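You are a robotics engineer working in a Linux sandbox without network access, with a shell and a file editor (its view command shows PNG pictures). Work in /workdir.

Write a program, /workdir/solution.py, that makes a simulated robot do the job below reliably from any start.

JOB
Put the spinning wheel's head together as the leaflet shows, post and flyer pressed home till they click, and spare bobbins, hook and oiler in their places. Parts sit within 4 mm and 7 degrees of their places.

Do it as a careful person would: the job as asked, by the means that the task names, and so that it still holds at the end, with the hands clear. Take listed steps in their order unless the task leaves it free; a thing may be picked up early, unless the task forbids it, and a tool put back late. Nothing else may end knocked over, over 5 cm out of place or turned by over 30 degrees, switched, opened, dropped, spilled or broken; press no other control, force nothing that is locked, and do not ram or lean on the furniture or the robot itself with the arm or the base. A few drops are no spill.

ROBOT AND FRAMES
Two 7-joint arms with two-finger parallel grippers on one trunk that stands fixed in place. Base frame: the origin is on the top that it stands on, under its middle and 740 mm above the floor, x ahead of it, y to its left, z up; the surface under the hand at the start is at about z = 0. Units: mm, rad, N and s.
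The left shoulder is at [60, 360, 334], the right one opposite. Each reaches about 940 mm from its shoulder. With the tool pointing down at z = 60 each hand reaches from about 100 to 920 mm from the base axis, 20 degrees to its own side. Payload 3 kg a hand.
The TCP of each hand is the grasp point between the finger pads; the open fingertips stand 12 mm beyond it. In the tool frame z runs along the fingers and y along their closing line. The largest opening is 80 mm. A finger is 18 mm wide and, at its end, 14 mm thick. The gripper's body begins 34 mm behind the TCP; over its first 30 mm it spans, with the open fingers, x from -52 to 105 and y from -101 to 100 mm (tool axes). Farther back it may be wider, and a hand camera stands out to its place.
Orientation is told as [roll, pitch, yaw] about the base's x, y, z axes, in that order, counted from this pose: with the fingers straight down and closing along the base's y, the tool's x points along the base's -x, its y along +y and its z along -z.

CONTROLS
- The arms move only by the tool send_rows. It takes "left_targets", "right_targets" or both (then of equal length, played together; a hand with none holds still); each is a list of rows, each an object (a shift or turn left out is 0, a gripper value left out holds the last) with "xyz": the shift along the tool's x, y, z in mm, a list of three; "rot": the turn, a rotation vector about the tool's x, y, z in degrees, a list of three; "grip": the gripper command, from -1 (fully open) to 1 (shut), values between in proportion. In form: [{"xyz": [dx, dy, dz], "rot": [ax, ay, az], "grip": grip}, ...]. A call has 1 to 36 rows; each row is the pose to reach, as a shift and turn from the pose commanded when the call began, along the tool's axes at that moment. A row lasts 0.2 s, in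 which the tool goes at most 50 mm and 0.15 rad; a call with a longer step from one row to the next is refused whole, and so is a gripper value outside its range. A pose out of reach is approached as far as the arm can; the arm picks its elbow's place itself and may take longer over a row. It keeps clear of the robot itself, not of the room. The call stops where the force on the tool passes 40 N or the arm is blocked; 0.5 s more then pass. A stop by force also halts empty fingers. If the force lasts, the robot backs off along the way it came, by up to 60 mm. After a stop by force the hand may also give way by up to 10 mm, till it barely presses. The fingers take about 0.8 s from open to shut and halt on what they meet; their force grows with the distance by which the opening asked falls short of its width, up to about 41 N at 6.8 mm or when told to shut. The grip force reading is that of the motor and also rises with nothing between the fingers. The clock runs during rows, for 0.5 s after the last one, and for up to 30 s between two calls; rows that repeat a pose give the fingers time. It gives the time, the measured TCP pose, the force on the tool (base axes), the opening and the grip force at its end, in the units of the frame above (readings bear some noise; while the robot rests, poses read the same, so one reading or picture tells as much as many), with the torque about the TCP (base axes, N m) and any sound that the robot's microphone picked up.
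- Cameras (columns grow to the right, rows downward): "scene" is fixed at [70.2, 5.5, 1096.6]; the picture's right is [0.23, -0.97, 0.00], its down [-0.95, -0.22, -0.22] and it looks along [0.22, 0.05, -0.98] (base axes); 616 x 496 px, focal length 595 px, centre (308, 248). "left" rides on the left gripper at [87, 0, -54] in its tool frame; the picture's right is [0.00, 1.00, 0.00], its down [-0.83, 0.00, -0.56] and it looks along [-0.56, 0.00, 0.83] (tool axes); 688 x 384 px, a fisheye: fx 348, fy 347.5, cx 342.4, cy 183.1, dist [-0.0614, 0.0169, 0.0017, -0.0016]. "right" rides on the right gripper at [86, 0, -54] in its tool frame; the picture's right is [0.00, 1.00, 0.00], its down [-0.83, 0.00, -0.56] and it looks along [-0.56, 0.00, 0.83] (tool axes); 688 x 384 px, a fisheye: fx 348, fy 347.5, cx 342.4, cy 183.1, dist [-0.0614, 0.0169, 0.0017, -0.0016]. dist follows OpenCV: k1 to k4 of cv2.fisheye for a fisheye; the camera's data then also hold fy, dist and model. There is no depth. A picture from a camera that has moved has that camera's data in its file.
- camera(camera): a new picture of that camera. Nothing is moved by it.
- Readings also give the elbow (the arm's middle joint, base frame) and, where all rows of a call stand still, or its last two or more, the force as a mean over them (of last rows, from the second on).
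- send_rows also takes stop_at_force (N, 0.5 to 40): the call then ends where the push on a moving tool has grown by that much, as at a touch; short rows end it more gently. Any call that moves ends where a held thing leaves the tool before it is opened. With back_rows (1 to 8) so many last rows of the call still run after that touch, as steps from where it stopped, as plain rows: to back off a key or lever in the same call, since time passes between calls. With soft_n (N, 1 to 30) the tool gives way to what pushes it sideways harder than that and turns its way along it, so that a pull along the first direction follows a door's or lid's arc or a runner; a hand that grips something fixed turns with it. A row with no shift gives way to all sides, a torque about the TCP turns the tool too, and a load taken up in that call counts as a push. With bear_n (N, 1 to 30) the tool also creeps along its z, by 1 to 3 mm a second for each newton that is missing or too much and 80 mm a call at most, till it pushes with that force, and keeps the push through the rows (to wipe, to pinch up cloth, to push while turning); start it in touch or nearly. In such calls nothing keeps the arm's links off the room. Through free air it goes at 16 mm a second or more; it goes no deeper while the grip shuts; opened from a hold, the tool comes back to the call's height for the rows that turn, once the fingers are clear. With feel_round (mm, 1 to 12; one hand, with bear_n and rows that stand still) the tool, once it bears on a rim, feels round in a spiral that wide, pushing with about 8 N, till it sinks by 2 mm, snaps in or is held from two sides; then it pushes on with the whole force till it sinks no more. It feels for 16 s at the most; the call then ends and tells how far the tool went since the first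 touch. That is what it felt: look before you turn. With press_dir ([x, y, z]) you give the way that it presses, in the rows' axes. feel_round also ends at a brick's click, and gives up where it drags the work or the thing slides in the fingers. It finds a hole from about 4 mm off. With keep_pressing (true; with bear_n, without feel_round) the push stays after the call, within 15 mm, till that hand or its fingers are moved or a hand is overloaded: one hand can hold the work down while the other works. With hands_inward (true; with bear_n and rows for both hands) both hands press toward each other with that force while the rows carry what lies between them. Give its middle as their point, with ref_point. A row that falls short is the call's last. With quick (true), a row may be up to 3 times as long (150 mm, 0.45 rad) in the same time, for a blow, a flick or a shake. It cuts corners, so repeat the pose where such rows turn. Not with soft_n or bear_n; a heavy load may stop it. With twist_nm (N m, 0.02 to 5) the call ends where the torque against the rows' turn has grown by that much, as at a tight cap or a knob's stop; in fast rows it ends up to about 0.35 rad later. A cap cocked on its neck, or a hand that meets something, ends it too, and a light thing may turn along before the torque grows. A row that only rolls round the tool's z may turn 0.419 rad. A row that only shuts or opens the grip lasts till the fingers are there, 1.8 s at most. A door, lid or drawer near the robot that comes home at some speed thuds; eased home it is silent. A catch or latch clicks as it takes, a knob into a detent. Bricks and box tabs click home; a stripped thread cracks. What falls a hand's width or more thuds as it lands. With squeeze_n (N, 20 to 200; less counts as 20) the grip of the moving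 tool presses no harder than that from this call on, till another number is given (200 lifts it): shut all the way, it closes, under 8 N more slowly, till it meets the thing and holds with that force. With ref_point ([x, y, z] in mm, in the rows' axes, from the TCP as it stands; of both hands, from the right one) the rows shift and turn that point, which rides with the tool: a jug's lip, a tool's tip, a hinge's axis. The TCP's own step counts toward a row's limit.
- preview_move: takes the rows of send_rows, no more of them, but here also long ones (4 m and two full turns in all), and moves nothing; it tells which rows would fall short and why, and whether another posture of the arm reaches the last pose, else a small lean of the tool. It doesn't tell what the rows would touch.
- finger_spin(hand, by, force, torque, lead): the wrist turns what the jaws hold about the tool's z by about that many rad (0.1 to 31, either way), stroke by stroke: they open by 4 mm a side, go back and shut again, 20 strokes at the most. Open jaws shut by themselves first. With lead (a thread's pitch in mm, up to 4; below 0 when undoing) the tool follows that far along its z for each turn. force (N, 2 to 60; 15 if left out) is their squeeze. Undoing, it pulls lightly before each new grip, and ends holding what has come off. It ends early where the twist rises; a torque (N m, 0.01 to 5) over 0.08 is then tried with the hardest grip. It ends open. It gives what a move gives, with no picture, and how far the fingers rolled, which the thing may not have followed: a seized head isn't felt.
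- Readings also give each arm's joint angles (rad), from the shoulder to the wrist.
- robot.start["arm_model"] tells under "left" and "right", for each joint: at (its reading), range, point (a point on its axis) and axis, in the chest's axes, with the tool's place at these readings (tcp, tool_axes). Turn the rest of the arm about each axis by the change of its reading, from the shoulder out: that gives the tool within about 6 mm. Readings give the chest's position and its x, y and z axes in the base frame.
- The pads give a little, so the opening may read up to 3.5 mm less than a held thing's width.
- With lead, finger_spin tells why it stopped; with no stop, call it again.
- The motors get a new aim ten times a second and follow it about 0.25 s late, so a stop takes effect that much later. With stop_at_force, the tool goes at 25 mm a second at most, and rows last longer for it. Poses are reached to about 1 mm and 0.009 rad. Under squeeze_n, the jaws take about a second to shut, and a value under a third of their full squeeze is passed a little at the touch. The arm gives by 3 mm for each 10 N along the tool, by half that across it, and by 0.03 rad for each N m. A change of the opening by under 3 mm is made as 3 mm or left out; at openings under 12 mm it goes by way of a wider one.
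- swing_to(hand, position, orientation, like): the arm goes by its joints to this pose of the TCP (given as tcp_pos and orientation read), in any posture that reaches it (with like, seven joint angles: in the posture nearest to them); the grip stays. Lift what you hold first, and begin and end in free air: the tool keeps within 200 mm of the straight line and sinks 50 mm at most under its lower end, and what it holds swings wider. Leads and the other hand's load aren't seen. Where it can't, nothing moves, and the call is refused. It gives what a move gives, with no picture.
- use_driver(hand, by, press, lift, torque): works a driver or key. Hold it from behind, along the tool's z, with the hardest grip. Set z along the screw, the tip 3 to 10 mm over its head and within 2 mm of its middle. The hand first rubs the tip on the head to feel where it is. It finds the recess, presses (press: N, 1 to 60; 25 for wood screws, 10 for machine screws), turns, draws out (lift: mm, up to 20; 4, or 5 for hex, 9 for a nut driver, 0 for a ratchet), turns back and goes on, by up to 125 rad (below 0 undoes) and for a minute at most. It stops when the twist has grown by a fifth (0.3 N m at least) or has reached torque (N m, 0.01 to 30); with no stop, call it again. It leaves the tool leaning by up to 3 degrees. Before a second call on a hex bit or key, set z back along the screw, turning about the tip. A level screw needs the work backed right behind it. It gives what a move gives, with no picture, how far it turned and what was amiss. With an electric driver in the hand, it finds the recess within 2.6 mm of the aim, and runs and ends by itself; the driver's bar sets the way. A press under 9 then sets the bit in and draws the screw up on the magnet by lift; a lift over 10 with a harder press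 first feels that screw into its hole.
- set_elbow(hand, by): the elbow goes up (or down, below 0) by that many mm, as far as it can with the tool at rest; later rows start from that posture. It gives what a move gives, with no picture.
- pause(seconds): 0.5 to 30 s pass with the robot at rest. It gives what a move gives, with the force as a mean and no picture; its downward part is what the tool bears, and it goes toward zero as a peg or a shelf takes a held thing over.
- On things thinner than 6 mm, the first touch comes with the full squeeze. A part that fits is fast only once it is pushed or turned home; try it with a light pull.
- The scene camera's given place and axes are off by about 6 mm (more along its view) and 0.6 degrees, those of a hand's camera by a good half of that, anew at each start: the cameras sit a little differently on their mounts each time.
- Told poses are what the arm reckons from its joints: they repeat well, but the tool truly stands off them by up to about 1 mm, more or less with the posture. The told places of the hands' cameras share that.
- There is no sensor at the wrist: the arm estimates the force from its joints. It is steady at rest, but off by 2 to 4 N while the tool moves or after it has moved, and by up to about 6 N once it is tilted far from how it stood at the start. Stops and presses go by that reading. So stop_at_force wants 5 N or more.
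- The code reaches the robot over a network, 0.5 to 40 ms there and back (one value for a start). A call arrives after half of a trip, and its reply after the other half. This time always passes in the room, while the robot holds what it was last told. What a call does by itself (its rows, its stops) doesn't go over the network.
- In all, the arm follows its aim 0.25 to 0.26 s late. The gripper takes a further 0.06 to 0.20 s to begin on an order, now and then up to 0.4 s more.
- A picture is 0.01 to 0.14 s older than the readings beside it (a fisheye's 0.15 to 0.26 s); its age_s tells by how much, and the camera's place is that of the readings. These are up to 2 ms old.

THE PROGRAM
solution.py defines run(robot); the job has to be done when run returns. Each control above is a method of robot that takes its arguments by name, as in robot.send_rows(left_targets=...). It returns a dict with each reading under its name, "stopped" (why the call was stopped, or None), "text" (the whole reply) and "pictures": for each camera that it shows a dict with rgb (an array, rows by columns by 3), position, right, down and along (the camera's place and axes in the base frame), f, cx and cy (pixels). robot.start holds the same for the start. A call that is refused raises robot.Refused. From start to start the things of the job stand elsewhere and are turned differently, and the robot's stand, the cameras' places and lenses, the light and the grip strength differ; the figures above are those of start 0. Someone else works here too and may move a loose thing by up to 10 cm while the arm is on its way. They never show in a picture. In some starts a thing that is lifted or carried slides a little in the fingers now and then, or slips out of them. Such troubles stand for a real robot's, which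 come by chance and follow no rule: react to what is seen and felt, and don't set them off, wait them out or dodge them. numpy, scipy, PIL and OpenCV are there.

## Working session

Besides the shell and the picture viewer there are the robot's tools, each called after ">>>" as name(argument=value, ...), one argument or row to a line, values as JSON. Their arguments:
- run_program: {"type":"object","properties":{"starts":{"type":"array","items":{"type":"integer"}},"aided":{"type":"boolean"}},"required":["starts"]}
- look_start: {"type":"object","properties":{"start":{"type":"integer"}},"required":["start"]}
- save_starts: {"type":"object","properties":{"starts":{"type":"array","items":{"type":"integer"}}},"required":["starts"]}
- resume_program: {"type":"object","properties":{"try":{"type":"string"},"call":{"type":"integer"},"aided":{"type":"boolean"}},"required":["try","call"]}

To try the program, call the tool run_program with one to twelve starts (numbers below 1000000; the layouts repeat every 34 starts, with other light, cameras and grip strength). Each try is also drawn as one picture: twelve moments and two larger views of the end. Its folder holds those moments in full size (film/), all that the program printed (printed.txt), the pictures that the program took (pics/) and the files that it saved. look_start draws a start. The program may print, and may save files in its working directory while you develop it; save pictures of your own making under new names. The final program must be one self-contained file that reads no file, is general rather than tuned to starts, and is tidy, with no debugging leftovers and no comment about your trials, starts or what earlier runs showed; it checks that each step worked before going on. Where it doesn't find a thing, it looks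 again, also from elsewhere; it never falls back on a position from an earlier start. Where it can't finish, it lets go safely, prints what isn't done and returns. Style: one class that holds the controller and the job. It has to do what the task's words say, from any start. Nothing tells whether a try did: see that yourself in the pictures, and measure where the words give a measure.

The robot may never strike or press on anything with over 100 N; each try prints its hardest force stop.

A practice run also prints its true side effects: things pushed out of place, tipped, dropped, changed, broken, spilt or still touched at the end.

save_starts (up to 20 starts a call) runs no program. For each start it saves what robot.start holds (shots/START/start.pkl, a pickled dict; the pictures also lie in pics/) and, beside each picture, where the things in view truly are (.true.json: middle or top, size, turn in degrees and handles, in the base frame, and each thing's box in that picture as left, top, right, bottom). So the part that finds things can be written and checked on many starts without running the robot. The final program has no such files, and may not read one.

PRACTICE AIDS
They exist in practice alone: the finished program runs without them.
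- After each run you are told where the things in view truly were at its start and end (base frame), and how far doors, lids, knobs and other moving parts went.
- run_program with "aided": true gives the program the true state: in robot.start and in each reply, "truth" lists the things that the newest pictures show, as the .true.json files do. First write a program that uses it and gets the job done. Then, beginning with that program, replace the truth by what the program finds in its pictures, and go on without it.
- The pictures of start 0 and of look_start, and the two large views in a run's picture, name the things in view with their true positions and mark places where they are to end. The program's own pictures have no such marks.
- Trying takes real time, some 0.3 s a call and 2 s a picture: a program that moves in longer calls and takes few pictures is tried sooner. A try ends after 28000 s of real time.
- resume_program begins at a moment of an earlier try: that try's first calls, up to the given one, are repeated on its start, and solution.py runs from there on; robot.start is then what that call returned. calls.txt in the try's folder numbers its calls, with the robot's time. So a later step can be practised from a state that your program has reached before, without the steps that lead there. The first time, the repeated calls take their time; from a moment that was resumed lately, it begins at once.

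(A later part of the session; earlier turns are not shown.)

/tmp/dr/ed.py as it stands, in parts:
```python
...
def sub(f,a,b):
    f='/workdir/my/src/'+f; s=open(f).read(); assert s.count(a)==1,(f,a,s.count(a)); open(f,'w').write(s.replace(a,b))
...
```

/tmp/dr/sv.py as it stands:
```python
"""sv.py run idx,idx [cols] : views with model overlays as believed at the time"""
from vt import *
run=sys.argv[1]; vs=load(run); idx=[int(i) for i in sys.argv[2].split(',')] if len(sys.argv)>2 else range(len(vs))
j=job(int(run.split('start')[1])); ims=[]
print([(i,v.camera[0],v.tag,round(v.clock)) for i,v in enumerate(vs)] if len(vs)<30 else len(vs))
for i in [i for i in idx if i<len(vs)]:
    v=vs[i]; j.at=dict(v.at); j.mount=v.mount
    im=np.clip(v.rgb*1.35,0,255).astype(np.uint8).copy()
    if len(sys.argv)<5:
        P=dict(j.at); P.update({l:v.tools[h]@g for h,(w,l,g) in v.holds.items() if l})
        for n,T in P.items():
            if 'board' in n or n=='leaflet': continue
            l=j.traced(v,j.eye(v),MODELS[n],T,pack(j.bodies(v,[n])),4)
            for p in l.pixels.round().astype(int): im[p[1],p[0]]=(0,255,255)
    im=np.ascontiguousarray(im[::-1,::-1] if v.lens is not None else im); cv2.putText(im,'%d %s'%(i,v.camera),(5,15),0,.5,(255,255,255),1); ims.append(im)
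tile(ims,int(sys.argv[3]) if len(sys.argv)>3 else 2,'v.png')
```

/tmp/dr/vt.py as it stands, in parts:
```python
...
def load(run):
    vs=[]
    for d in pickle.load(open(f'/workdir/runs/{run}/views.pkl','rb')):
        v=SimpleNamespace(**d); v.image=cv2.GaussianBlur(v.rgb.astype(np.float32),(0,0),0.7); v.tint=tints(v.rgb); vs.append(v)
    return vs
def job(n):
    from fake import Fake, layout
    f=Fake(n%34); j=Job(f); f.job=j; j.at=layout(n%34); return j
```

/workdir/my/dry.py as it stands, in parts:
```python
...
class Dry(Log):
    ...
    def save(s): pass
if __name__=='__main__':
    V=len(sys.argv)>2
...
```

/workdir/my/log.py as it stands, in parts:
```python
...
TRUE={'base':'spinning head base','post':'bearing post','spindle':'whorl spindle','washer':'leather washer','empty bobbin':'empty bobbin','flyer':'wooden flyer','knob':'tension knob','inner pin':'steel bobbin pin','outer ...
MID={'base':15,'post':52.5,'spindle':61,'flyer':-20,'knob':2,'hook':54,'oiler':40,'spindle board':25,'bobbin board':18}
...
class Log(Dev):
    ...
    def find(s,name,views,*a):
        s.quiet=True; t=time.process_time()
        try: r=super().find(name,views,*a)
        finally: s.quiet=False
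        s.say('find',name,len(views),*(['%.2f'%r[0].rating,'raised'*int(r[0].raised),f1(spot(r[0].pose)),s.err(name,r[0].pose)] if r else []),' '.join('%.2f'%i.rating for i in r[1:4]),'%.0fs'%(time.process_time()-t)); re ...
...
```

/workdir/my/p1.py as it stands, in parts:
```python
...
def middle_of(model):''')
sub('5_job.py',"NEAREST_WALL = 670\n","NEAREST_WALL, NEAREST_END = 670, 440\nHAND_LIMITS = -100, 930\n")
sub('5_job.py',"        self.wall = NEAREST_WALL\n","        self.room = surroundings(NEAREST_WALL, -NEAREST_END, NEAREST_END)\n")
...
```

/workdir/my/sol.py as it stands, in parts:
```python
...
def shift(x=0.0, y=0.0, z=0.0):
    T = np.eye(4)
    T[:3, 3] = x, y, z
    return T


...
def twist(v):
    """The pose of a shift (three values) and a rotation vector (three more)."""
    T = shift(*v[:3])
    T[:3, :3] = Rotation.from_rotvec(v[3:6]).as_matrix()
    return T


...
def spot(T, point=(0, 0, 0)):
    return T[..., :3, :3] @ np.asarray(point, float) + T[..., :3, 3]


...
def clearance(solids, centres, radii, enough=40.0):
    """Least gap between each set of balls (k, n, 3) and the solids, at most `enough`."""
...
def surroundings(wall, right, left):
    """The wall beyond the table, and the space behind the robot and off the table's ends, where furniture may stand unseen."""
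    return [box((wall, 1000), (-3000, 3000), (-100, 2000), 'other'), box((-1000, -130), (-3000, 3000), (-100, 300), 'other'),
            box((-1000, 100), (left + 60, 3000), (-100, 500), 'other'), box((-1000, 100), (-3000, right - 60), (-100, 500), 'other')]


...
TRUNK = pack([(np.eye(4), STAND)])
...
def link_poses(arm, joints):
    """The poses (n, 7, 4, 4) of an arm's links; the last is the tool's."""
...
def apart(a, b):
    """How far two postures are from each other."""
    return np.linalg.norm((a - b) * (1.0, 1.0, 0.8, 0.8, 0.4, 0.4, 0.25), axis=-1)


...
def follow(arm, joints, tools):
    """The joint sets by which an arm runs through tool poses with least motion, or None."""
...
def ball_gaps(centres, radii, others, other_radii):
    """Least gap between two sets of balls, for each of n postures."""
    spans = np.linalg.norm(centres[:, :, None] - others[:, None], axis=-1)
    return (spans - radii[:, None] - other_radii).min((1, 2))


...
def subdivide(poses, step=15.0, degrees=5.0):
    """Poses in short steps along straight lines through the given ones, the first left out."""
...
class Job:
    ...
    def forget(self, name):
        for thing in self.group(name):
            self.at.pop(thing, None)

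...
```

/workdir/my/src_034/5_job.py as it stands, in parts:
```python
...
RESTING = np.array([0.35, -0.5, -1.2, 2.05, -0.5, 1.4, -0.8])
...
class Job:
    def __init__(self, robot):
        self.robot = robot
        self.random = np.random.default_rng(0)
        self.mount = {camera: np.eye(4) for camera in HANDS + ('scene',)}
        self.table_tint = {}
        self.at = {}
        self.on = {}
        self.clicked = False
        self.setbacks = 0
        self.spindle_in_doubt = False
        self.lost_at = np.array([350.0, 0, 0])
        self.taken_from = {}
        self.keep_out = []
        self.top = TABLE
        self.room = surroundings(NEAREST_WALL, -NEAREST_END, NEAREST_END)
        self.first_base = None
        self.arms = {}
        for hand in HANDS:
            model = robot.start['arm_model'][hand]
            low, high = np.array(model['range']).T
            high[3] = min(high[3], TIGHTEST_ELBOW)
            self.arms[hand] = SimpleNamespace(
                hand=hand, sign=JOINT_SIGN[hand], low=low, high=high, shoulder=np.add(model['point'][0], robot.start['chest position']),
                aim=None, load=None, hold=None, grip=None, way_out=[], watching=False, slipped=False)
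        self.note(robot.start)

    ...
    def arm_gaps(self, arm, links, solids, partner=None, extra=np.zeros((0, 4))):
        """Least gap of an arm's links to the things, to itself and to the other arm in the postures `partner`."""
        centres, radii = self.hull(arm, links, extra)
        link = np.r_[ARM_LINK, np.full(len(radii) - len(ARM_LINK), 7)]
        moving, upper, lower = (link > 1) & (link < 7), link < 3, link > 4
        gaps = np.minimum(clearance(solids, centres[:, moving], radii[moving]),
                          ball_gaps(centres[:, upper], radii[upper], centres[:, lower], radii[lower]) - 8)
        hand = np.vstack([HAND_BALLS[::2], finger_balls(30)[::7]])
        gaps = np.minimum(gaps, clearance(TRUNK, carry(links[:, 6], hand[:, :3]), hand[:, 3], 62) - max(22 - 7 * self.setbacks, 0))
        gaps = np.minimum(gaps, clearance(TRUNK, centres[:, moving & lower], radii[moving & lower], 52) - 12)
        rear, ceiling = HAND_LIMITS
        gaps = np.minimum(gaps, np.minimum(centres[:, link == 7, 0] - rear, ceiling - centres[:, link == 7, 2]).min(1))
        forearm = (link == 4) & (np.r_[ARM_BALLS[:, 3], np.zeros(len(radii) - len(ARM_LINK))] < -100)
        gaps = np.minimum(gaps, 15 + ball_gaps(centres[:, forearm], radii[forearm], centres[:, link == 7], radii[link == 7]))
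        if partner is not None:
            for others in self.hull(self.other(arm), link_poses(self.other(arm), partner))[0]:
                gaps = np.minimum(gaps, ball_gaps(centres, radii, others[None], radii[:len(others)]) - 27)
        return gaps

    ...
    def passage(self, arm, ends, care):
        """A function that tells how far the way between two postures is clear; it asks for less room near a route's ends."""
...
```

```bash
cd /workdir/my; export OMP_NUM_THREADS=1 OPENBLAS_NUM_THREADS=1; python3 - <<'Q'
from ed import *
sub('5_job.py',"""        moving, upper, lower = (link > 1) & (link < 7), link < 3, link > 4
        gaps = np.minimum(clearance(solids, centres[:, moving], radii[moving]),
                          ball_gaps(centres[:, upper], radii[upper], centres[:, lower], radii[lower]) - 8)
""","""        moving, upper, lower, wrist = (link > 1) & (link < 7), link < 3, link > 3, (link > 4) & (link < 7)
        gaps = np.minimum(clearance(solids, centres[:, moving], radii[moving]),
                          ball_gaps(centres[:, upper], radii[upper], centres[:, lower], radii[lower]) - 20)
""")
sub('5_job.py',"clearance(TRUNK, centres[:, moving & lower], radii[moving & lower], 52)","clearance(TRUNK, centres[:, wrist], radii[wrist], 52)")
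Q
./build.sh; cat > z5.py <<'Q'
from dry import *
import dry,re,glob; dry.V=False
def state(f):
    d=pickle.load(open(f,'rb')); j=Dry(31)
    for k in ('at','on','keep_out','top','room','setbacks','first_base','arms'): setattr(j,k,d[k])
    return j,d
def route(self, arm, goal, N, mode):
        ends = np.array([arm.joints, goal])
        trees = [[[end]] for end in ends]
        for trial in range(N):
            if trial % 100 == 0 and trial<400:
                advance = self.passage(arm, ends, 1 - trial / 350)
                if advance(arm.joints, goal) is goal:
                    return trial
            side = trial % 2 if trial < 40 else int(self.random.random() * sum(map(len, trees)) < len(trees[0]))
            if trial < 8 or self.random.random() < 0.6:
                chain = trees[side][0 if trial < 8 else self.random.integers(len(trees[side]))]
                if mode&1 and trial>=8: chain=max((trees[side][i] for i in self.random.integers(len(trees[side]),size=3)),key=lambda c:apart(c[-1],c[0]))
                tool, stray = link_poses(arm, chain[-1])[0, 6], min(trial // 2 / 6, 1) * self.random.normal(0, (50, 50, 50, 0.2, 0.2, 0.3))
                up=150 if trial < 8 else 60*(self.random.random() if mode&2 else 1)
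                way = follow(arm, chain[-1], subdivide([tool, shift(z=up) @ tool @ twist(stray)], 80, 20))
                target = chain[-1] if way is None else way[-1] + self.random.normal(0, 0.04 * (trial > 8), 7)
            else:
                target = self.random.dirichlet((1, 1, 0.4)) @ [*ends, RESTING] + self.random.normal(0, 0.2 + trial%400 / 500, 7)
                target[1] -= 0.3
                chain = min(trees[side], key=lambda chain: apart(chain[-1], target) + 0.2 * len(chain))
            target = np.clip(target, arm.low + 0.06, arm.high - 0.06)
            node = advance(chain[-1], target)
            if apart(node, chain[-1]) > 0.06:
                chain = chain + [node if node is target else 0.8 * node + 0.2 * chain[-1]]
                trees[side].append(chain)
                for other in sorted(trees[1 - side], key=lambda other: apart(other[-1], node) - self.random.random())[:2]:
                    if advance(chain[-1], other[-1]) is other[-1]:
                        return trial
        return -1
if __name__=='__main__':
  F=sorted(glob.glob('hard/*.pkl')+glob.glob('../runs/035*/state*.pkl'))[int(sys.argv[1])::2]
  for f in F:
    j,d=state(f)
    if d['what']!='route': continue
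    arm=j.arms[d['arm']]
    if np.abs(j.other(arm).joints-RESTING).max()>.3: continue
    print(f[-24:],d['ok'],[[route(j,arm,d['goal'],1000,m) for _ in range(3)] for m in (0,1,3)],flush=True)
Q
(timeout 500 python3 z5.py 0 > o1.txt 2>&1 &); timeout 500 python3 z5.py 1; sleep 10; cat o1.txt
```

```text
/035_start237/state4.pkl False [[396, 188, 308], [233, 129, 186], [230, 105, 259]]
hard/27_state1.pkl False [[646, 811, 532], [437, 479, 463], [600, 412, 405]]
/035_start231/state1.pkl False [[219, 235, 236], [136, 437, 360], [604, 544, 320]]
/035_start231/state3.pkl True [[219, 235, 236], [136, 302, 515], [366, 264, 238]]
/035_start237/state5.pkl True [[350, 357, 187], [177, 106, 252], [296, 352, 304]]
```

```bash
cd /workdir/my; export OMP_NUM_THREADS=1 OPENBLAS_NUM_THREADS=1; cat x5.py; cat > z6.py <<'Q'
"""z6.py run name idx,idx;idx.. : find on recorded views"""
from log import *
from vt import load, job
def setup(run,vs,i,name):
    j=job(int(run.split('start')[1])); v=vs[i]; j.at=dict(v.at); j.on=dict(v.on); j.mount=v.mount; j.keep_out=v.keep_out; j.top=v.top; j.table_tint=v.table_tint
    j.room=surroundings(j.top[0][1],*j.top[1]); j.first_base=j.at['base']; j.first_at=dict(j.at); j.on.pop(name,None); j.forget(name); return j
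def err(name,T,vs,i):
    p=spot(T,(0,0,MID.get(name,0)))
    for v in vs[i::-1][:6]:
        c=[t for t in v.truth if t['name']==TRUE[name]]
        if c: return min(np.linalg.norm(p-t['centre']) for t in c)
    return -1
if __name__=='__main__':
    run,name=sys.argv[1:3]; vs=load(run)
    for g in sys.argv[3].split(';'):
        idx=[int(i) for i in g.split(',')]; j=setup(run,vs,idx[-1],name); t=time.time()
        r=j.find(name,[vs[i] for i in idx])
        print(g,['%.2f%s s%.2f e%.0f'%(i.rating,'R'*int(i.raised),i.score,err(name,i.pose,vs,idx[-1])) for i in r[:5]],'%.0fs'%(time.time()-t),flush=True)
Q
python3 z6.py 035_start239 spindle "58;58,59;74;74,75;76;77;78;76,77,78;79;80"; python3 sv.py 035_start239 58,59,74,75,77,78 3 raw
```

```text
from x4 import *
def near(j,hand,q,qo,extra=()):
    arm=j.arms[hand]; L=link_poses(arm,np.array(q)); c,r=j.hull(arm,L); c=c[0]
    hb=np.vstack([HAND_BALLS,finger_balls(40)]); H=carry(L[0,6],hb[:,:3])
    print('tool',spot(L[0,6]).round(),'z',L[0,6,:3,2].round(2),'x',L[0,6,:3,0].round(2),'wrist',spot(L[0,5]).round(),'elbow',spot(L[0,3]).round())
    groups={'stand%d'%i:[(np.eye(4),[s])] for i,s in enumerate(STAND)}; groups.update({'keep%d'%i:[(np.eye(4),[s])] for i,s in enumerate(j.keep_out)})
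    groups.update({n:[(T,MODELS[n].solids)] for n,T in j.at.items()}); groups['wall']=[(np.eye(4),[box((j.wall,1000),(-3000,3000),(0,2000),'w')])]
    n=len(ARM_BALLS)
    for k,g in groups.items():
        d=distances(pack(g),c[:n]).min(1)-r[:n]; d[:9]=999; dh=(distances(pack(g),H).min(1)-hb[:,3]).min()
        if min(d.min(),dh)<70: print('  ',k,'arm %.0f ball %d'%(d.min(),d.argmin()),ARM_BALLS[d.argmin()],'hand %.0f'%dh)
    o=j.other(arm); co,ro=j.hull(o,link_poses(o,np.array(qo))); D=np.linalg.norm(c[:,None]-co[0],axis=-1)-r[:,None]-ro
    print('   other %.0f'%D.min(),np.unravel_index(D.argmin(),D.shape))
    D=np.linalg.norm(c[:,None]-c,axis=-1)-r[:,None]-r; link=np.r_[ARM_LINK,np.full(len(r)-n,7)]
    for a,b in ((0,5),(1,5),(2,5),(3,6),(4,7),(1,7),(2,7),(3,7),(1,6),(2,6),(4,6),(0,6),(0,7)):
        print('   self',a,b,'%.0f'%D[link==a][:,link==b].min(),end='')
    print()
if __name__=='__main__':
    j,vs=at_view('033_start149',[45]); print(j.wall)
    R=[0.414, 0.26, 0.803, 2.398, -0.113, 0.923, -0.452]
    for q in ([-0.394, -0.012, -1.251, 2.655, 1.401, 0.553, 0.752],[-0.26, -0.552, -1.101, 2.717, 0.272, 1.117, 0.223]): near(j,'left',q,R)
    j,vs=at_view('033_start149',[83])
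    a,b=np.array([0.297, -0.641, 0.115, 1.438, -0.311, 1.278, -1.827]),np.array([0.343, -1.34, -0.297, 1.359, -0.236, 1.282, -1.392])
    for s in (0,.5,1): near(j,'left',a+s*(b-a),[1.018, 0.649, 0.394, 1.925, -0.407, 2.093, -0.798])
58 ['0.18 s0.39 e22', '0.16 s0.38 e140', '0.19R s0.33 e76', '0.14 s0.32 e80', '0.13 s0.35 e138'] 6s
58,59 ['0.19 s0.43 e21', '0.17 s0.40 e140', '0.18 s0.41 e141', '0.14R s0.23 e87', '0.13R s0.35 e47'] 7s
74 ['0.13 s0.36 e22'] 6s
74,75 ['0.13 s0.32 e137'] 9s
76 [] 6s
77 ['0.12R s0.20 e66'] 7s
78 ['0.13 s0.24 e24', '0.14R s0.23 e105', '0.14R s0.23 e105', '0.14R s0.31 e97', '0.14R s0.30 e97'] 8s
76,77,78 ['0.15 s0.38 e141', '0.14 s0.38 e139', '0.12 s0.36 e130', '0.13 s0.39 e23'] 13s
79 [] 6s
80 [] 6s
201
```

View /workdir/my/v.png

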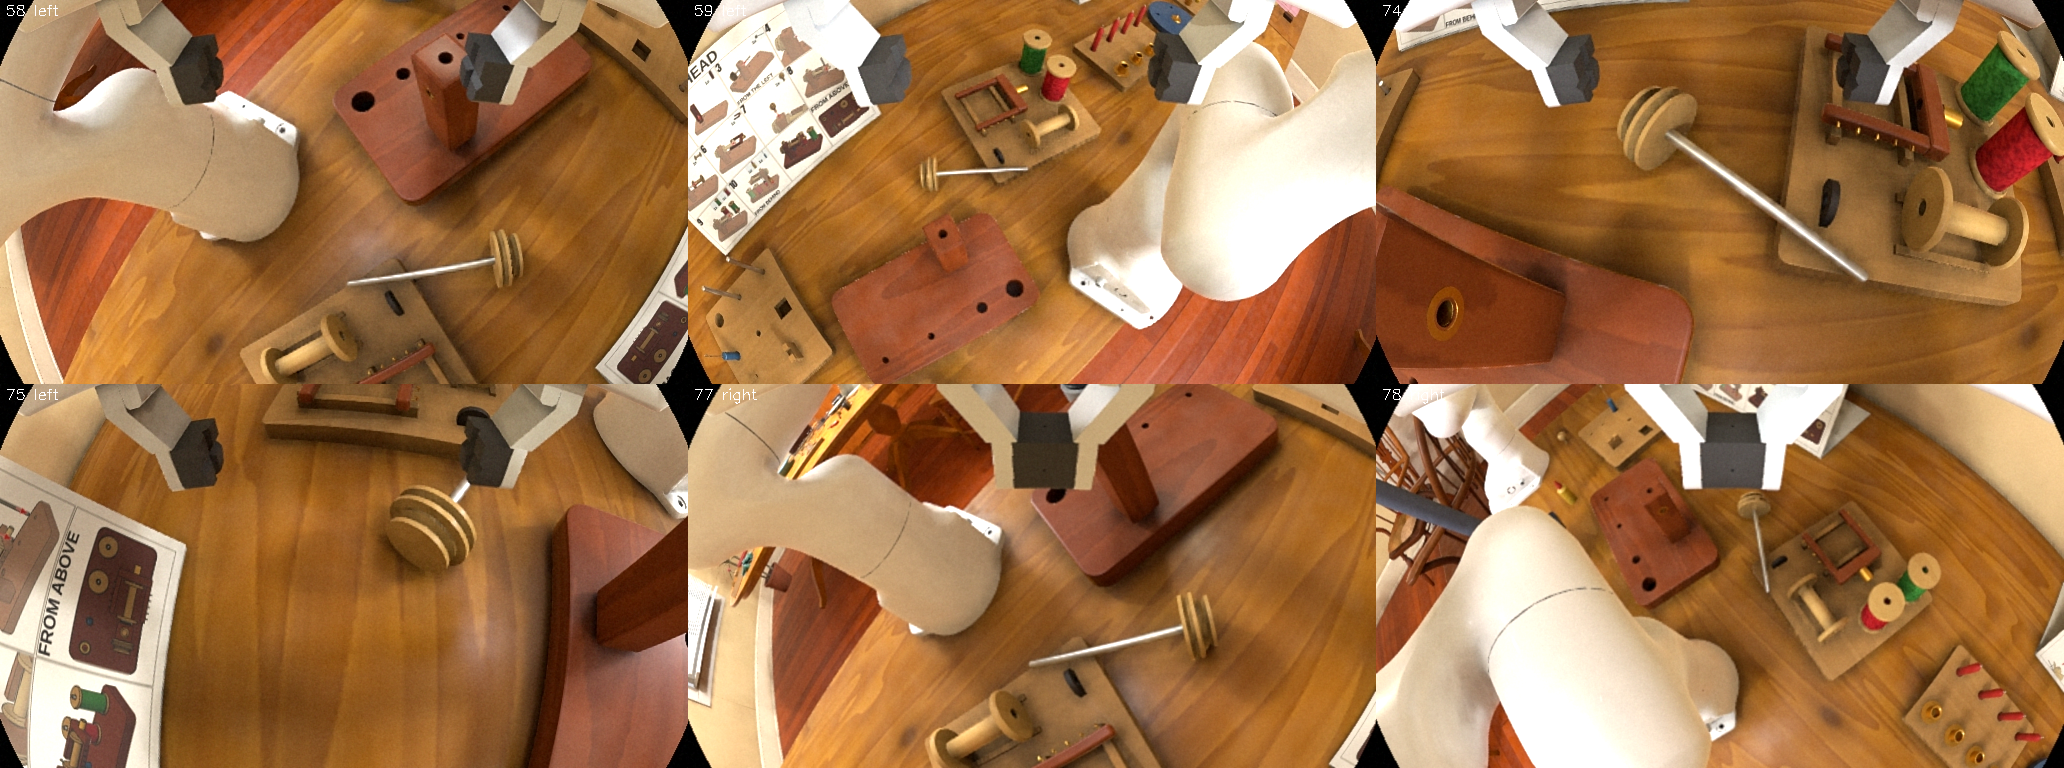

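```bash
cd /workdir/my; cat src/3_vision.py
```

```text
# ---------------------------------------------------------------- pictures

Outline = namedtuple('Outline', 'points outward along run weight')

# A tint is the logarithm of green over red and of blue over green, less that of the table.
# Each stuff has a range from matt to shiny, and a tolerance.
TABLE_TINT = -0.46, -0.87
TINTS = {'table': ((-0.04, -0.25), (0.03, 0.1), 0.03), 'beech': ((0.11, 0.2), (0.2, 0.4), 0.035),
         'mahogany': ((-0.35, 0.05), (-0.08, 0.6), 0.06), 'red': ((-1.3, 0.65), (-0.55, 0.45), 0.13),
         'green': ((1.05, -0.2), (0.7, 0.1), 0.13), 'blue': ((0.45, 0.75), (0.7, 1.05), 0.08),
         'yellow': ((0.12, -0.4), (0.21, -0.05), 0.045), 'brass': ((0.02, -0.3), (0.2, 0.0), 0.05),
         'steel': ((0.22, 0.45), (0.42, 0.8), 0.06), 'black': ((0.15, 0.35), (0.3, 0.7), 0.06),
         'paper': ((0.35, 0.68), (0.42, 0.83), 0.06)}


def sought(names, model, pose, sigma, axes, hand=None):
    """A model to be matched, and how many mm and degrees it may be off along some axes; if held, in the tool's frame."""
    return SimpleNamespace(names=names, model=model, pose=pose, hand=hand, axes=axes, focus=None,
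                           sigma=np.r_[sigma[:3], np.radians(sigma[3:])])


def read_picture(picture):
    """A picture with its lens and its told pose."""
    left, _, right = np.linalg.svd(np.array([picture['right'], picture['down'], picture['along']], float).T)
    told = shift(*picture['position'])
    told[:3, :3] = left @ right
    return SimpleNamespace(
        rgb=picture['rgb'], image=cv2.GaussianBlur(picture['rgb'].astype(np.float32), (0, 0), 0.7), told=told,
        focal=np.array([picture['f'], picture.get('fy', picture['f'])]),
        centre=np.array([picture['cx'], picture['cy']], float),
        lens=np.array(picture['dist']) if picture.get('model') == 'fisheye' else None)


def tints(rgb):
    return np.diff(np.log(cv2.GaussianBlur(rgb.astype(np.float32), (0, 0), 1.0) + 8), axis=2)


def table_tint(rgb):
    """The tint of the table, which is the most common one near its usual value."""
    values, tint = tints(rgb)[::4, ::4].reshape(-1, 2), np.array(TABLE_TINT)
    for width in (0.07, 0.05, 0.04, 0.03, 0.03, 0.03):
        weights = np.exp(-0.5 * np.sum(((values - tint) / (width, 3 * width)) ** 2, 1)) + 1e-9
        tint = np.average(values, 0, weights)
    return tint.astype(np.float32)


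def likeness(tint, stuff):
    """From 0 to 1, how much tints look like a stuff."""
    matt, shiny, tolerance = TINTS[stuff]
    scale = np.float32([tolerance, 3 * tolerance])
    off, way = (tint - np.float32(matt)) / scale, np.float32(np.subtract(shiny, matt)) / scale
    off = off - np.clip(off @ way / (way @ way), 0, 1)[..., None] * way
    return np.exp(-0.5 * np.sum(off * off, -1))


def bend(lens, theta):
    t2 = theta * theta
    return theta * (1 + t2 * (lens[0] + t2 * (lens[1] + t2 * (lens[2] + t2 * lens[3]))))


def project(view, seen):
    """Pixels of points that are given in the camera's axes."""
    r = np.hypot(seen[..., 0], seen[..., 1]) + 1e-9
    if view.lens is None:
        scale = 1 / np.maximum(seen[..., 2], 1e-3)
    else:
        scale = bend(view.lens, np.minimum(np.arctan2(r, seen[..., 2]), 1.4)) / r
    return seen[..., :2] * scale[..., None] * view.focal + view.centre


def in_picture(view, pixels, border=3):
    rows, columns = view.image.shape[:2]
    inside = (pixels > border).all(-1) & (pixels[..., 0] < columns - 1 - border) & (pixels[..., 1] < rows - 1 - border)
    if view.lens is not None:
        inside &= np.linalg.norm(pixels - view.centre, axis=-1) < 345 - border
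    return inside


def sample(image, pixels):
    """Values of an image at any array of pixel positions."""
    flat = pixels.reshape(-1, 2).astype(np.float32)
    padded = np.zeros(((len(flat) // 1024 + 1) * 1024, 2), np.float32)
    padded[:len(flat)] = flat
    values = cv2.remap(image, padded.reshape(-1, 1024, 2), None, cv2.INTER_LINEAR, borderMode=cv2.BORDER_REPLICATE)
    return values.reshape(len(padded), -1)[:len(flat)].reshape(pixels.shape[:-1] + image.shape[2:])


def perimeter(half, is_round, corner, step):
    """Runs of points and outward normals round a circle or a rectangle."""
    def arc(centre, radius, start, sweep):
        count = max(int(radius * sweep / step), 4)
        a = start + (np.arange(count) + 0.5) * sweep / count
        normals = np.c_[np.cos(a), np.sin(a), np.zeros(count)]
        return centre + radius * normals, normals

    if is_round:
        return [arc(np.zeros(3), half[0], 0, 2 * np.pi)]
    runs = []
    for quarter, (normal, side) in enumerate(((X, Y), (Y, -X), (-X, -Y), (-Y, X))):
        reach, length = np.abs(normal[:2]) @ half[:2], np.abs(side[:2]) @ half[:2] - max(corner, 1)
        s = np.linspace(-length, length, max(int(2 * length / step), 3))[:, None]
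        runs.append((normal * reach + s * side, np.tile(normal, (len(s), 1))))
        if corner:
            runs.append(arc(normal * (reach - corner) + side * length, corner, quarter * np.pi / 2, np.pi / 2))
    return runs


def outline(model, eye, step):
    """Points along the edges that a model shows to an eye, both in the model's frame."""
    runs = []

    def edge(at, e, points, first, second, fillet, is_hole=False):
        along = np.cross(first, second)
        sight = e - points
        facing = (np.sum(first * sight, 1) > 0).astype(int) + (np.sum(second * sight, 1) > 0)
        outward = unit(np.cross(along, sight))
        outward *= np.where(np.sum(outward * (first + second), 1) < 0, -1, 1)[:, None]
        bulge = np.where((facing == 2)[:, None], unit(first + second), outward)
        weight = np.where(facing == 0, 0, np.where((facing == 1) | is_hole, 1, 0.4))
        if is_hole:
            weight = weight * (e[2] > 0)
        keep(at, points + fillet * (bulge - first - second), outward, along, weight)

    def keep(at, points, outward, along, weight):
        runs.append((carry(at, points), outward @ at[:3, :3].T, along @ at[:3, :3].T,
                     np.full(len(points), len(runs)), weight))

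    for s in model.solids:
        e = spot(inverse(s.pose), eye)
        for end in (-1, 1):
            half = np.array([s.top, s.top]) if s.round and end > 0 else s.half
            for points, normals in perimeter(half, s.round, s.corner, step):
                edge(s.pose, e, points + end * s.half[2] * Z, np.tile(end * Z, (len(points), 1)), normals, s.fillet)
        length = max(s.half[2] - s.fillet - 0.5, 0.5)
        z = np.linspace(-length, length, max(int(2 * length / step), 3))[:, None]
        ones = np.ones_like(z)
        if s.round:
            slope, middle = (s.top - s.half[0]) / (2 * s.half[2]), (s.top + s.half[0]) / 2
            ratio = (middle + slope * e[2]) / max(np.hypot(e[0], e[1]), 1e-6)
            for a in np.arctan2(e[1], e[0]) + np.array([-1, 1]) * np.arccos(ratio) if abs(ratio) < 1 else ():
                radial = np.array([np.cos(a), np.sin(a), 0])
                keep(s.pose, (middle + slope * z) * radial + z * Z, ones * unit(radial - slope * Z),
                     ones * unit(Z + slope * radial), ones[:, 0])
        elif not s.corner:
            for a, b in ((1, 1), (1, -1), (-1, 1), (-1, -1)):
                edge(s.pose, e, s.half * (a, b, 0) + z * Z, ones * a * X, ones * b * Y, s.fillet)
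    for rim in model.rims:
        e = spot(inverse(rim.pose), eye)
        for points, normals in perimeter(rim.half, rim.round, 0, step):
            edge(rim.pose, e, points, np.tile(Z, (len(points), 1)), -normals, 0, True)
    whole = Outline(*(np.concatenate(column) for column in zip(*runs)))
    return Outline(*(column[whole.weight > 0] for column in whole))


def drawn(view, seen, outward, along):
    """Pixels and unit normals of an outline that is given in the camera's axes."""
    pixels = project(view, seen)
    tangent = project(view, seen + 0.1 * along) - pixels
    normals = unit(np.stack([tangent[..., 1], -tangent[..., 0]], -1))
    side = np.sum(normals * (project(view, seen + 0.1 * outward) - pixels), -1)
    return pixels, normals * np.where(side < 0, -1, 1)[..., None]


def edge_profiles(view, pixels, normals, run, reach):
    """Contrast across each outline point, every half pixel; a change of hue counts more than one of light."""
    offsets = np.arange(-reach - 1.5, reach + 1.6, 0.5)
    colours = sample(view.image, pixels[:, None] + offsets[:, None] * normals[:, None])
    total, count = colours.copy(), np.ones((len(run), 1, 1), np.float32)
    for k in (1, 2, 3):
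        linked = ((run[k:] == run[:-k]) & (np.linalg.norm(pixels[k:] - pixels[:-k], axis=1) < 3 * k))[:, None, None]
        total[k:] += linked * colours[:-k]
        total[:-k] += linked * colours[k:]
        count[k:] += linked
        count[:-k] += linked
    colours = total / count
    change, mean = (colours[:, 4:] - colours[:, :-4]), colours.mean(1, keepdims=True)
    light = np.sum(change * unit(mean), -1)
    hue = np.maximum(np.sum(change ** 2, -1) - light ** 2, 0)
    return offsets[2:-2], np.sqrt(light ** 2 + 5 * hue) / (np.linalg.norm(mean, axis=-1) + 40)


def nearest_edges(view, pixels, normals, run, reach):
    """How far along its normal each outline point is from an edge in the picture, and how clear that edge is."""
    offsets, contrast = edge_profiles(view, pixels, normals, run, reach)
    before, here, after = contrast[:, :-2], contrast[:, 1:-1], contrast[:, 2:]
    offsets = offsets[1:-1]
    clear = np.where((here >= before) & (here > after), here ** 2 / (here ** 2 + 0.07 ** 2), 0)
    best = np.argmax(clear * np.exp(-0.7 * (offsets / reach) ** 2), 1)
    rows = np.arange(len(best))
    a, b, c = before[rows, best], here[rows, best], after[rows, best]
    return offsets[best] + 0.25 * (a - c) / np.minimum(a - 2 * b + c, -1e-6) * (clear[rows, best] > 0), clear[rows, best]


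def silhouettes(view, eye, placed):
    """The pixels that some solids cover, each list of them at its pose."""
    mask = np.zeros(view.image.shape[:2], np.uint8)
    for T, solids in placed:
        for s in solids:
            ring = np.vstack([points for points, _ in perimeter(s.half, s.round, 0, s.half[:2].max() / 4)])
            seen = carry(inverse(eye) @ T @ s.pose, np.vstack([ring + z * s.half[2] * Z for z in np.linspace(-1, 1, 5)]))
            seen = seen[seen[:, 2] > 0.2 * np.linalg.norm(seen, axis=1)]
            if len(seen):
                cv2.fillConvexPoly(mask, cv2.convexHull(project(view, seen).round().astype(np.int32)), 1)
    return cv2.dilate(mask, np.ones((3, 3))) > 0


def template(model, T, cell):
    """Points just within a resting model and just beside it, by stuff and height; those beside it weigh against."""
    solids = pack([(T, model.solids)])
    reach = np.abs(solids.axes) @ solids.half[..., None]
    low, high = (solids.centre - reach[..., 0]).min(0), (solids.centre + reach[..., 0]).max(0)
    flat = np.stack(np.meshgrid(*(np.arange(low[i] - 4 * cell, high[i] + 4 * cell, cell / 2) for i in (0, 1))), -1).reshape(-1, 2)
    heights = np.arange(high[2] - 3, 0, -max(high[2] / 7, 8)) if high[2] > 8 else [high[2] / 2]
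    stuffs = np.array([s.stuff for s in model.solids])
    layers, covered = [], np.zeros(len(flat), bool)
    for z in heights:
        gaps = distances(solids, np.c_[flat, np.full(len(flat), z)])
        for stuff in np.unique(stuffs):
            gap = gaps[:, stuffs == stuff].min(1)
            within, beside = (gap < 0.5) & ~covered, (gap > 0.7 * cell) & (gap < 3 * cell) & ~covered
            if within.any() and beside.any():
                share = np.sqrt(within.sum())
                weights = share * (within / within.sum() - beside / beside.sum())
                layers.append((stuff, z, flat[within | beside], weights[within | beside]))
        covered |= gaps.min(1) < -3
    total = sum(weights[weights > 0].sum() for *_, weights in layers)
    return [(stuff, z, points, weights / total) for stuff, z, points, weights in layers]


def chart(area, cell):
    """The x and y of a grid over an area."""
    return np.dstack(np.meshgrid(*(np.arange(*span, cell, dtype=np.float32) for span in area), indexing='ij'))


def around(points, margin):
    """The area about some points."""
    return tuple(zip(points.min(0)[:2] - margin - 20, points.max(0)[:2] + margin + 20))
```

```bash
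cd /workdir/my; ls; wc -l src/*; cat build.sh; cat ed.py
```

```text
__pycache__
build.sh
c1.py
c2.py
c3.py
c4.py
c5.py
c6.py
c7.py
c8.py
c9.py
cal0.npy
cal0.py
cal10.pkl
d1.py
d2.py
d27.txt
d31.txt
d33.txt
dall.txt
dev.py
devjob.py
devsol.py
diag.py
dims.py
dry.py
dry1.txt
e1.py
e2.py
e3.py
ed.py
exp1.py
exp_gap.py
exp_gap2.py
f1.py
f2.py
f3.py
f4.py
f5.py
fake.py
final.py
ft.py
g1.py
g10.py
g2.py
g3.py
g4.py
g5.py
g6.py
g7.py
g8.py
g8_28.pkl
g9.py
h1.py
h2.py
h3.py
h4.py
hard
hv.py
kin.py
leaf.png
lib.py
log.py
lv.sh
m0.png
m1.png
m2.png
m3.png
m4.png
m5.png
m6.py
meas.py
mont.py
o1.txt
o2.txt
o_emptybobbin.png
o_flyer.png
o_greenbobbin.png
o_hook.png
o_innerpin.png
o_knob.png
o_oiler.png
o_post.png
o_redbobbin.png
o_spindle.png
o_washer.png
p1.py
rails.py
rect.py
sc.py
show.py
sol.py
src
src_022
src_032
src_033
src_034
st.py
stats.py
sv.py
t.py
t1.py
t10.py
t11.py
t12.py
t13.py
t14.py
t15.py
t16.py
t17.py
t18.py
t2.py
t3.py
t4.py
t5.py
t6.py
t7.py
t8.py
t9.py
tab.py
tab2.py
top.py
v.png
v1.png
vt.py
w0.pkl
w1.py
w2.py
x1.py
x2.py
x3.py
x4.py
x5.py
y1.py
y2.py
y3.py
y4.py
y5.py
y6.py
z1.py
z2.py
z3.py
z4.py
z5.py
z6.py
   197 src/1_geom.py
   233 src/2_models.py
   237 src/3_vision.py
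   188 src/4_arm.py
   327 src/5_job.py
   131 src/6_see.py
   274 src/6_tfind.py
   155 src/7_handle.py
   523 src/8_do.py
  2265 total
#!/bin/bash
cd /workdir/my; python3 - <<'Q'
import glob
s='\n\n'.join(open(f).read().rstrip('\n')+'\n' for f in sorted(glob.glob('src/*.py')))
open('sol.py','w').write(s)
open('final.py','w').write(''.join(l for l in s.splitlines(True) if '#DBG' not in l))
Q
import re
def sub(f,a,b):
    f='/workdir/my/src/'+f; s=open(f).read(); assert s.count(a)==1,(f,a,s.count(a)); open(f,'w').write(s.replace(a,b))
def method(f,name,new):
    """replace a method (up to the next def/section at the same indent)"""
    f='/workdir/my/src/'+f; s=open(f).read(); m=re.search(r'^( *)def %s\('%name,s,re.M); assert m,name
    ind=m.group(1); n=re.compile(r'^(?:%s(?:def |# ---)|[^ \n])'%ind,re.M).search(s,s.index('\n',m.end())+1)
    end=n.start() if n else len(s); old=s[m.start():end]; tail=old[len(old.rstrip('\n')):]
    open(f,'w').write(s[:m.start()]+(new.strip('\n')+tail if new.strip() else '')+s[end:])
```

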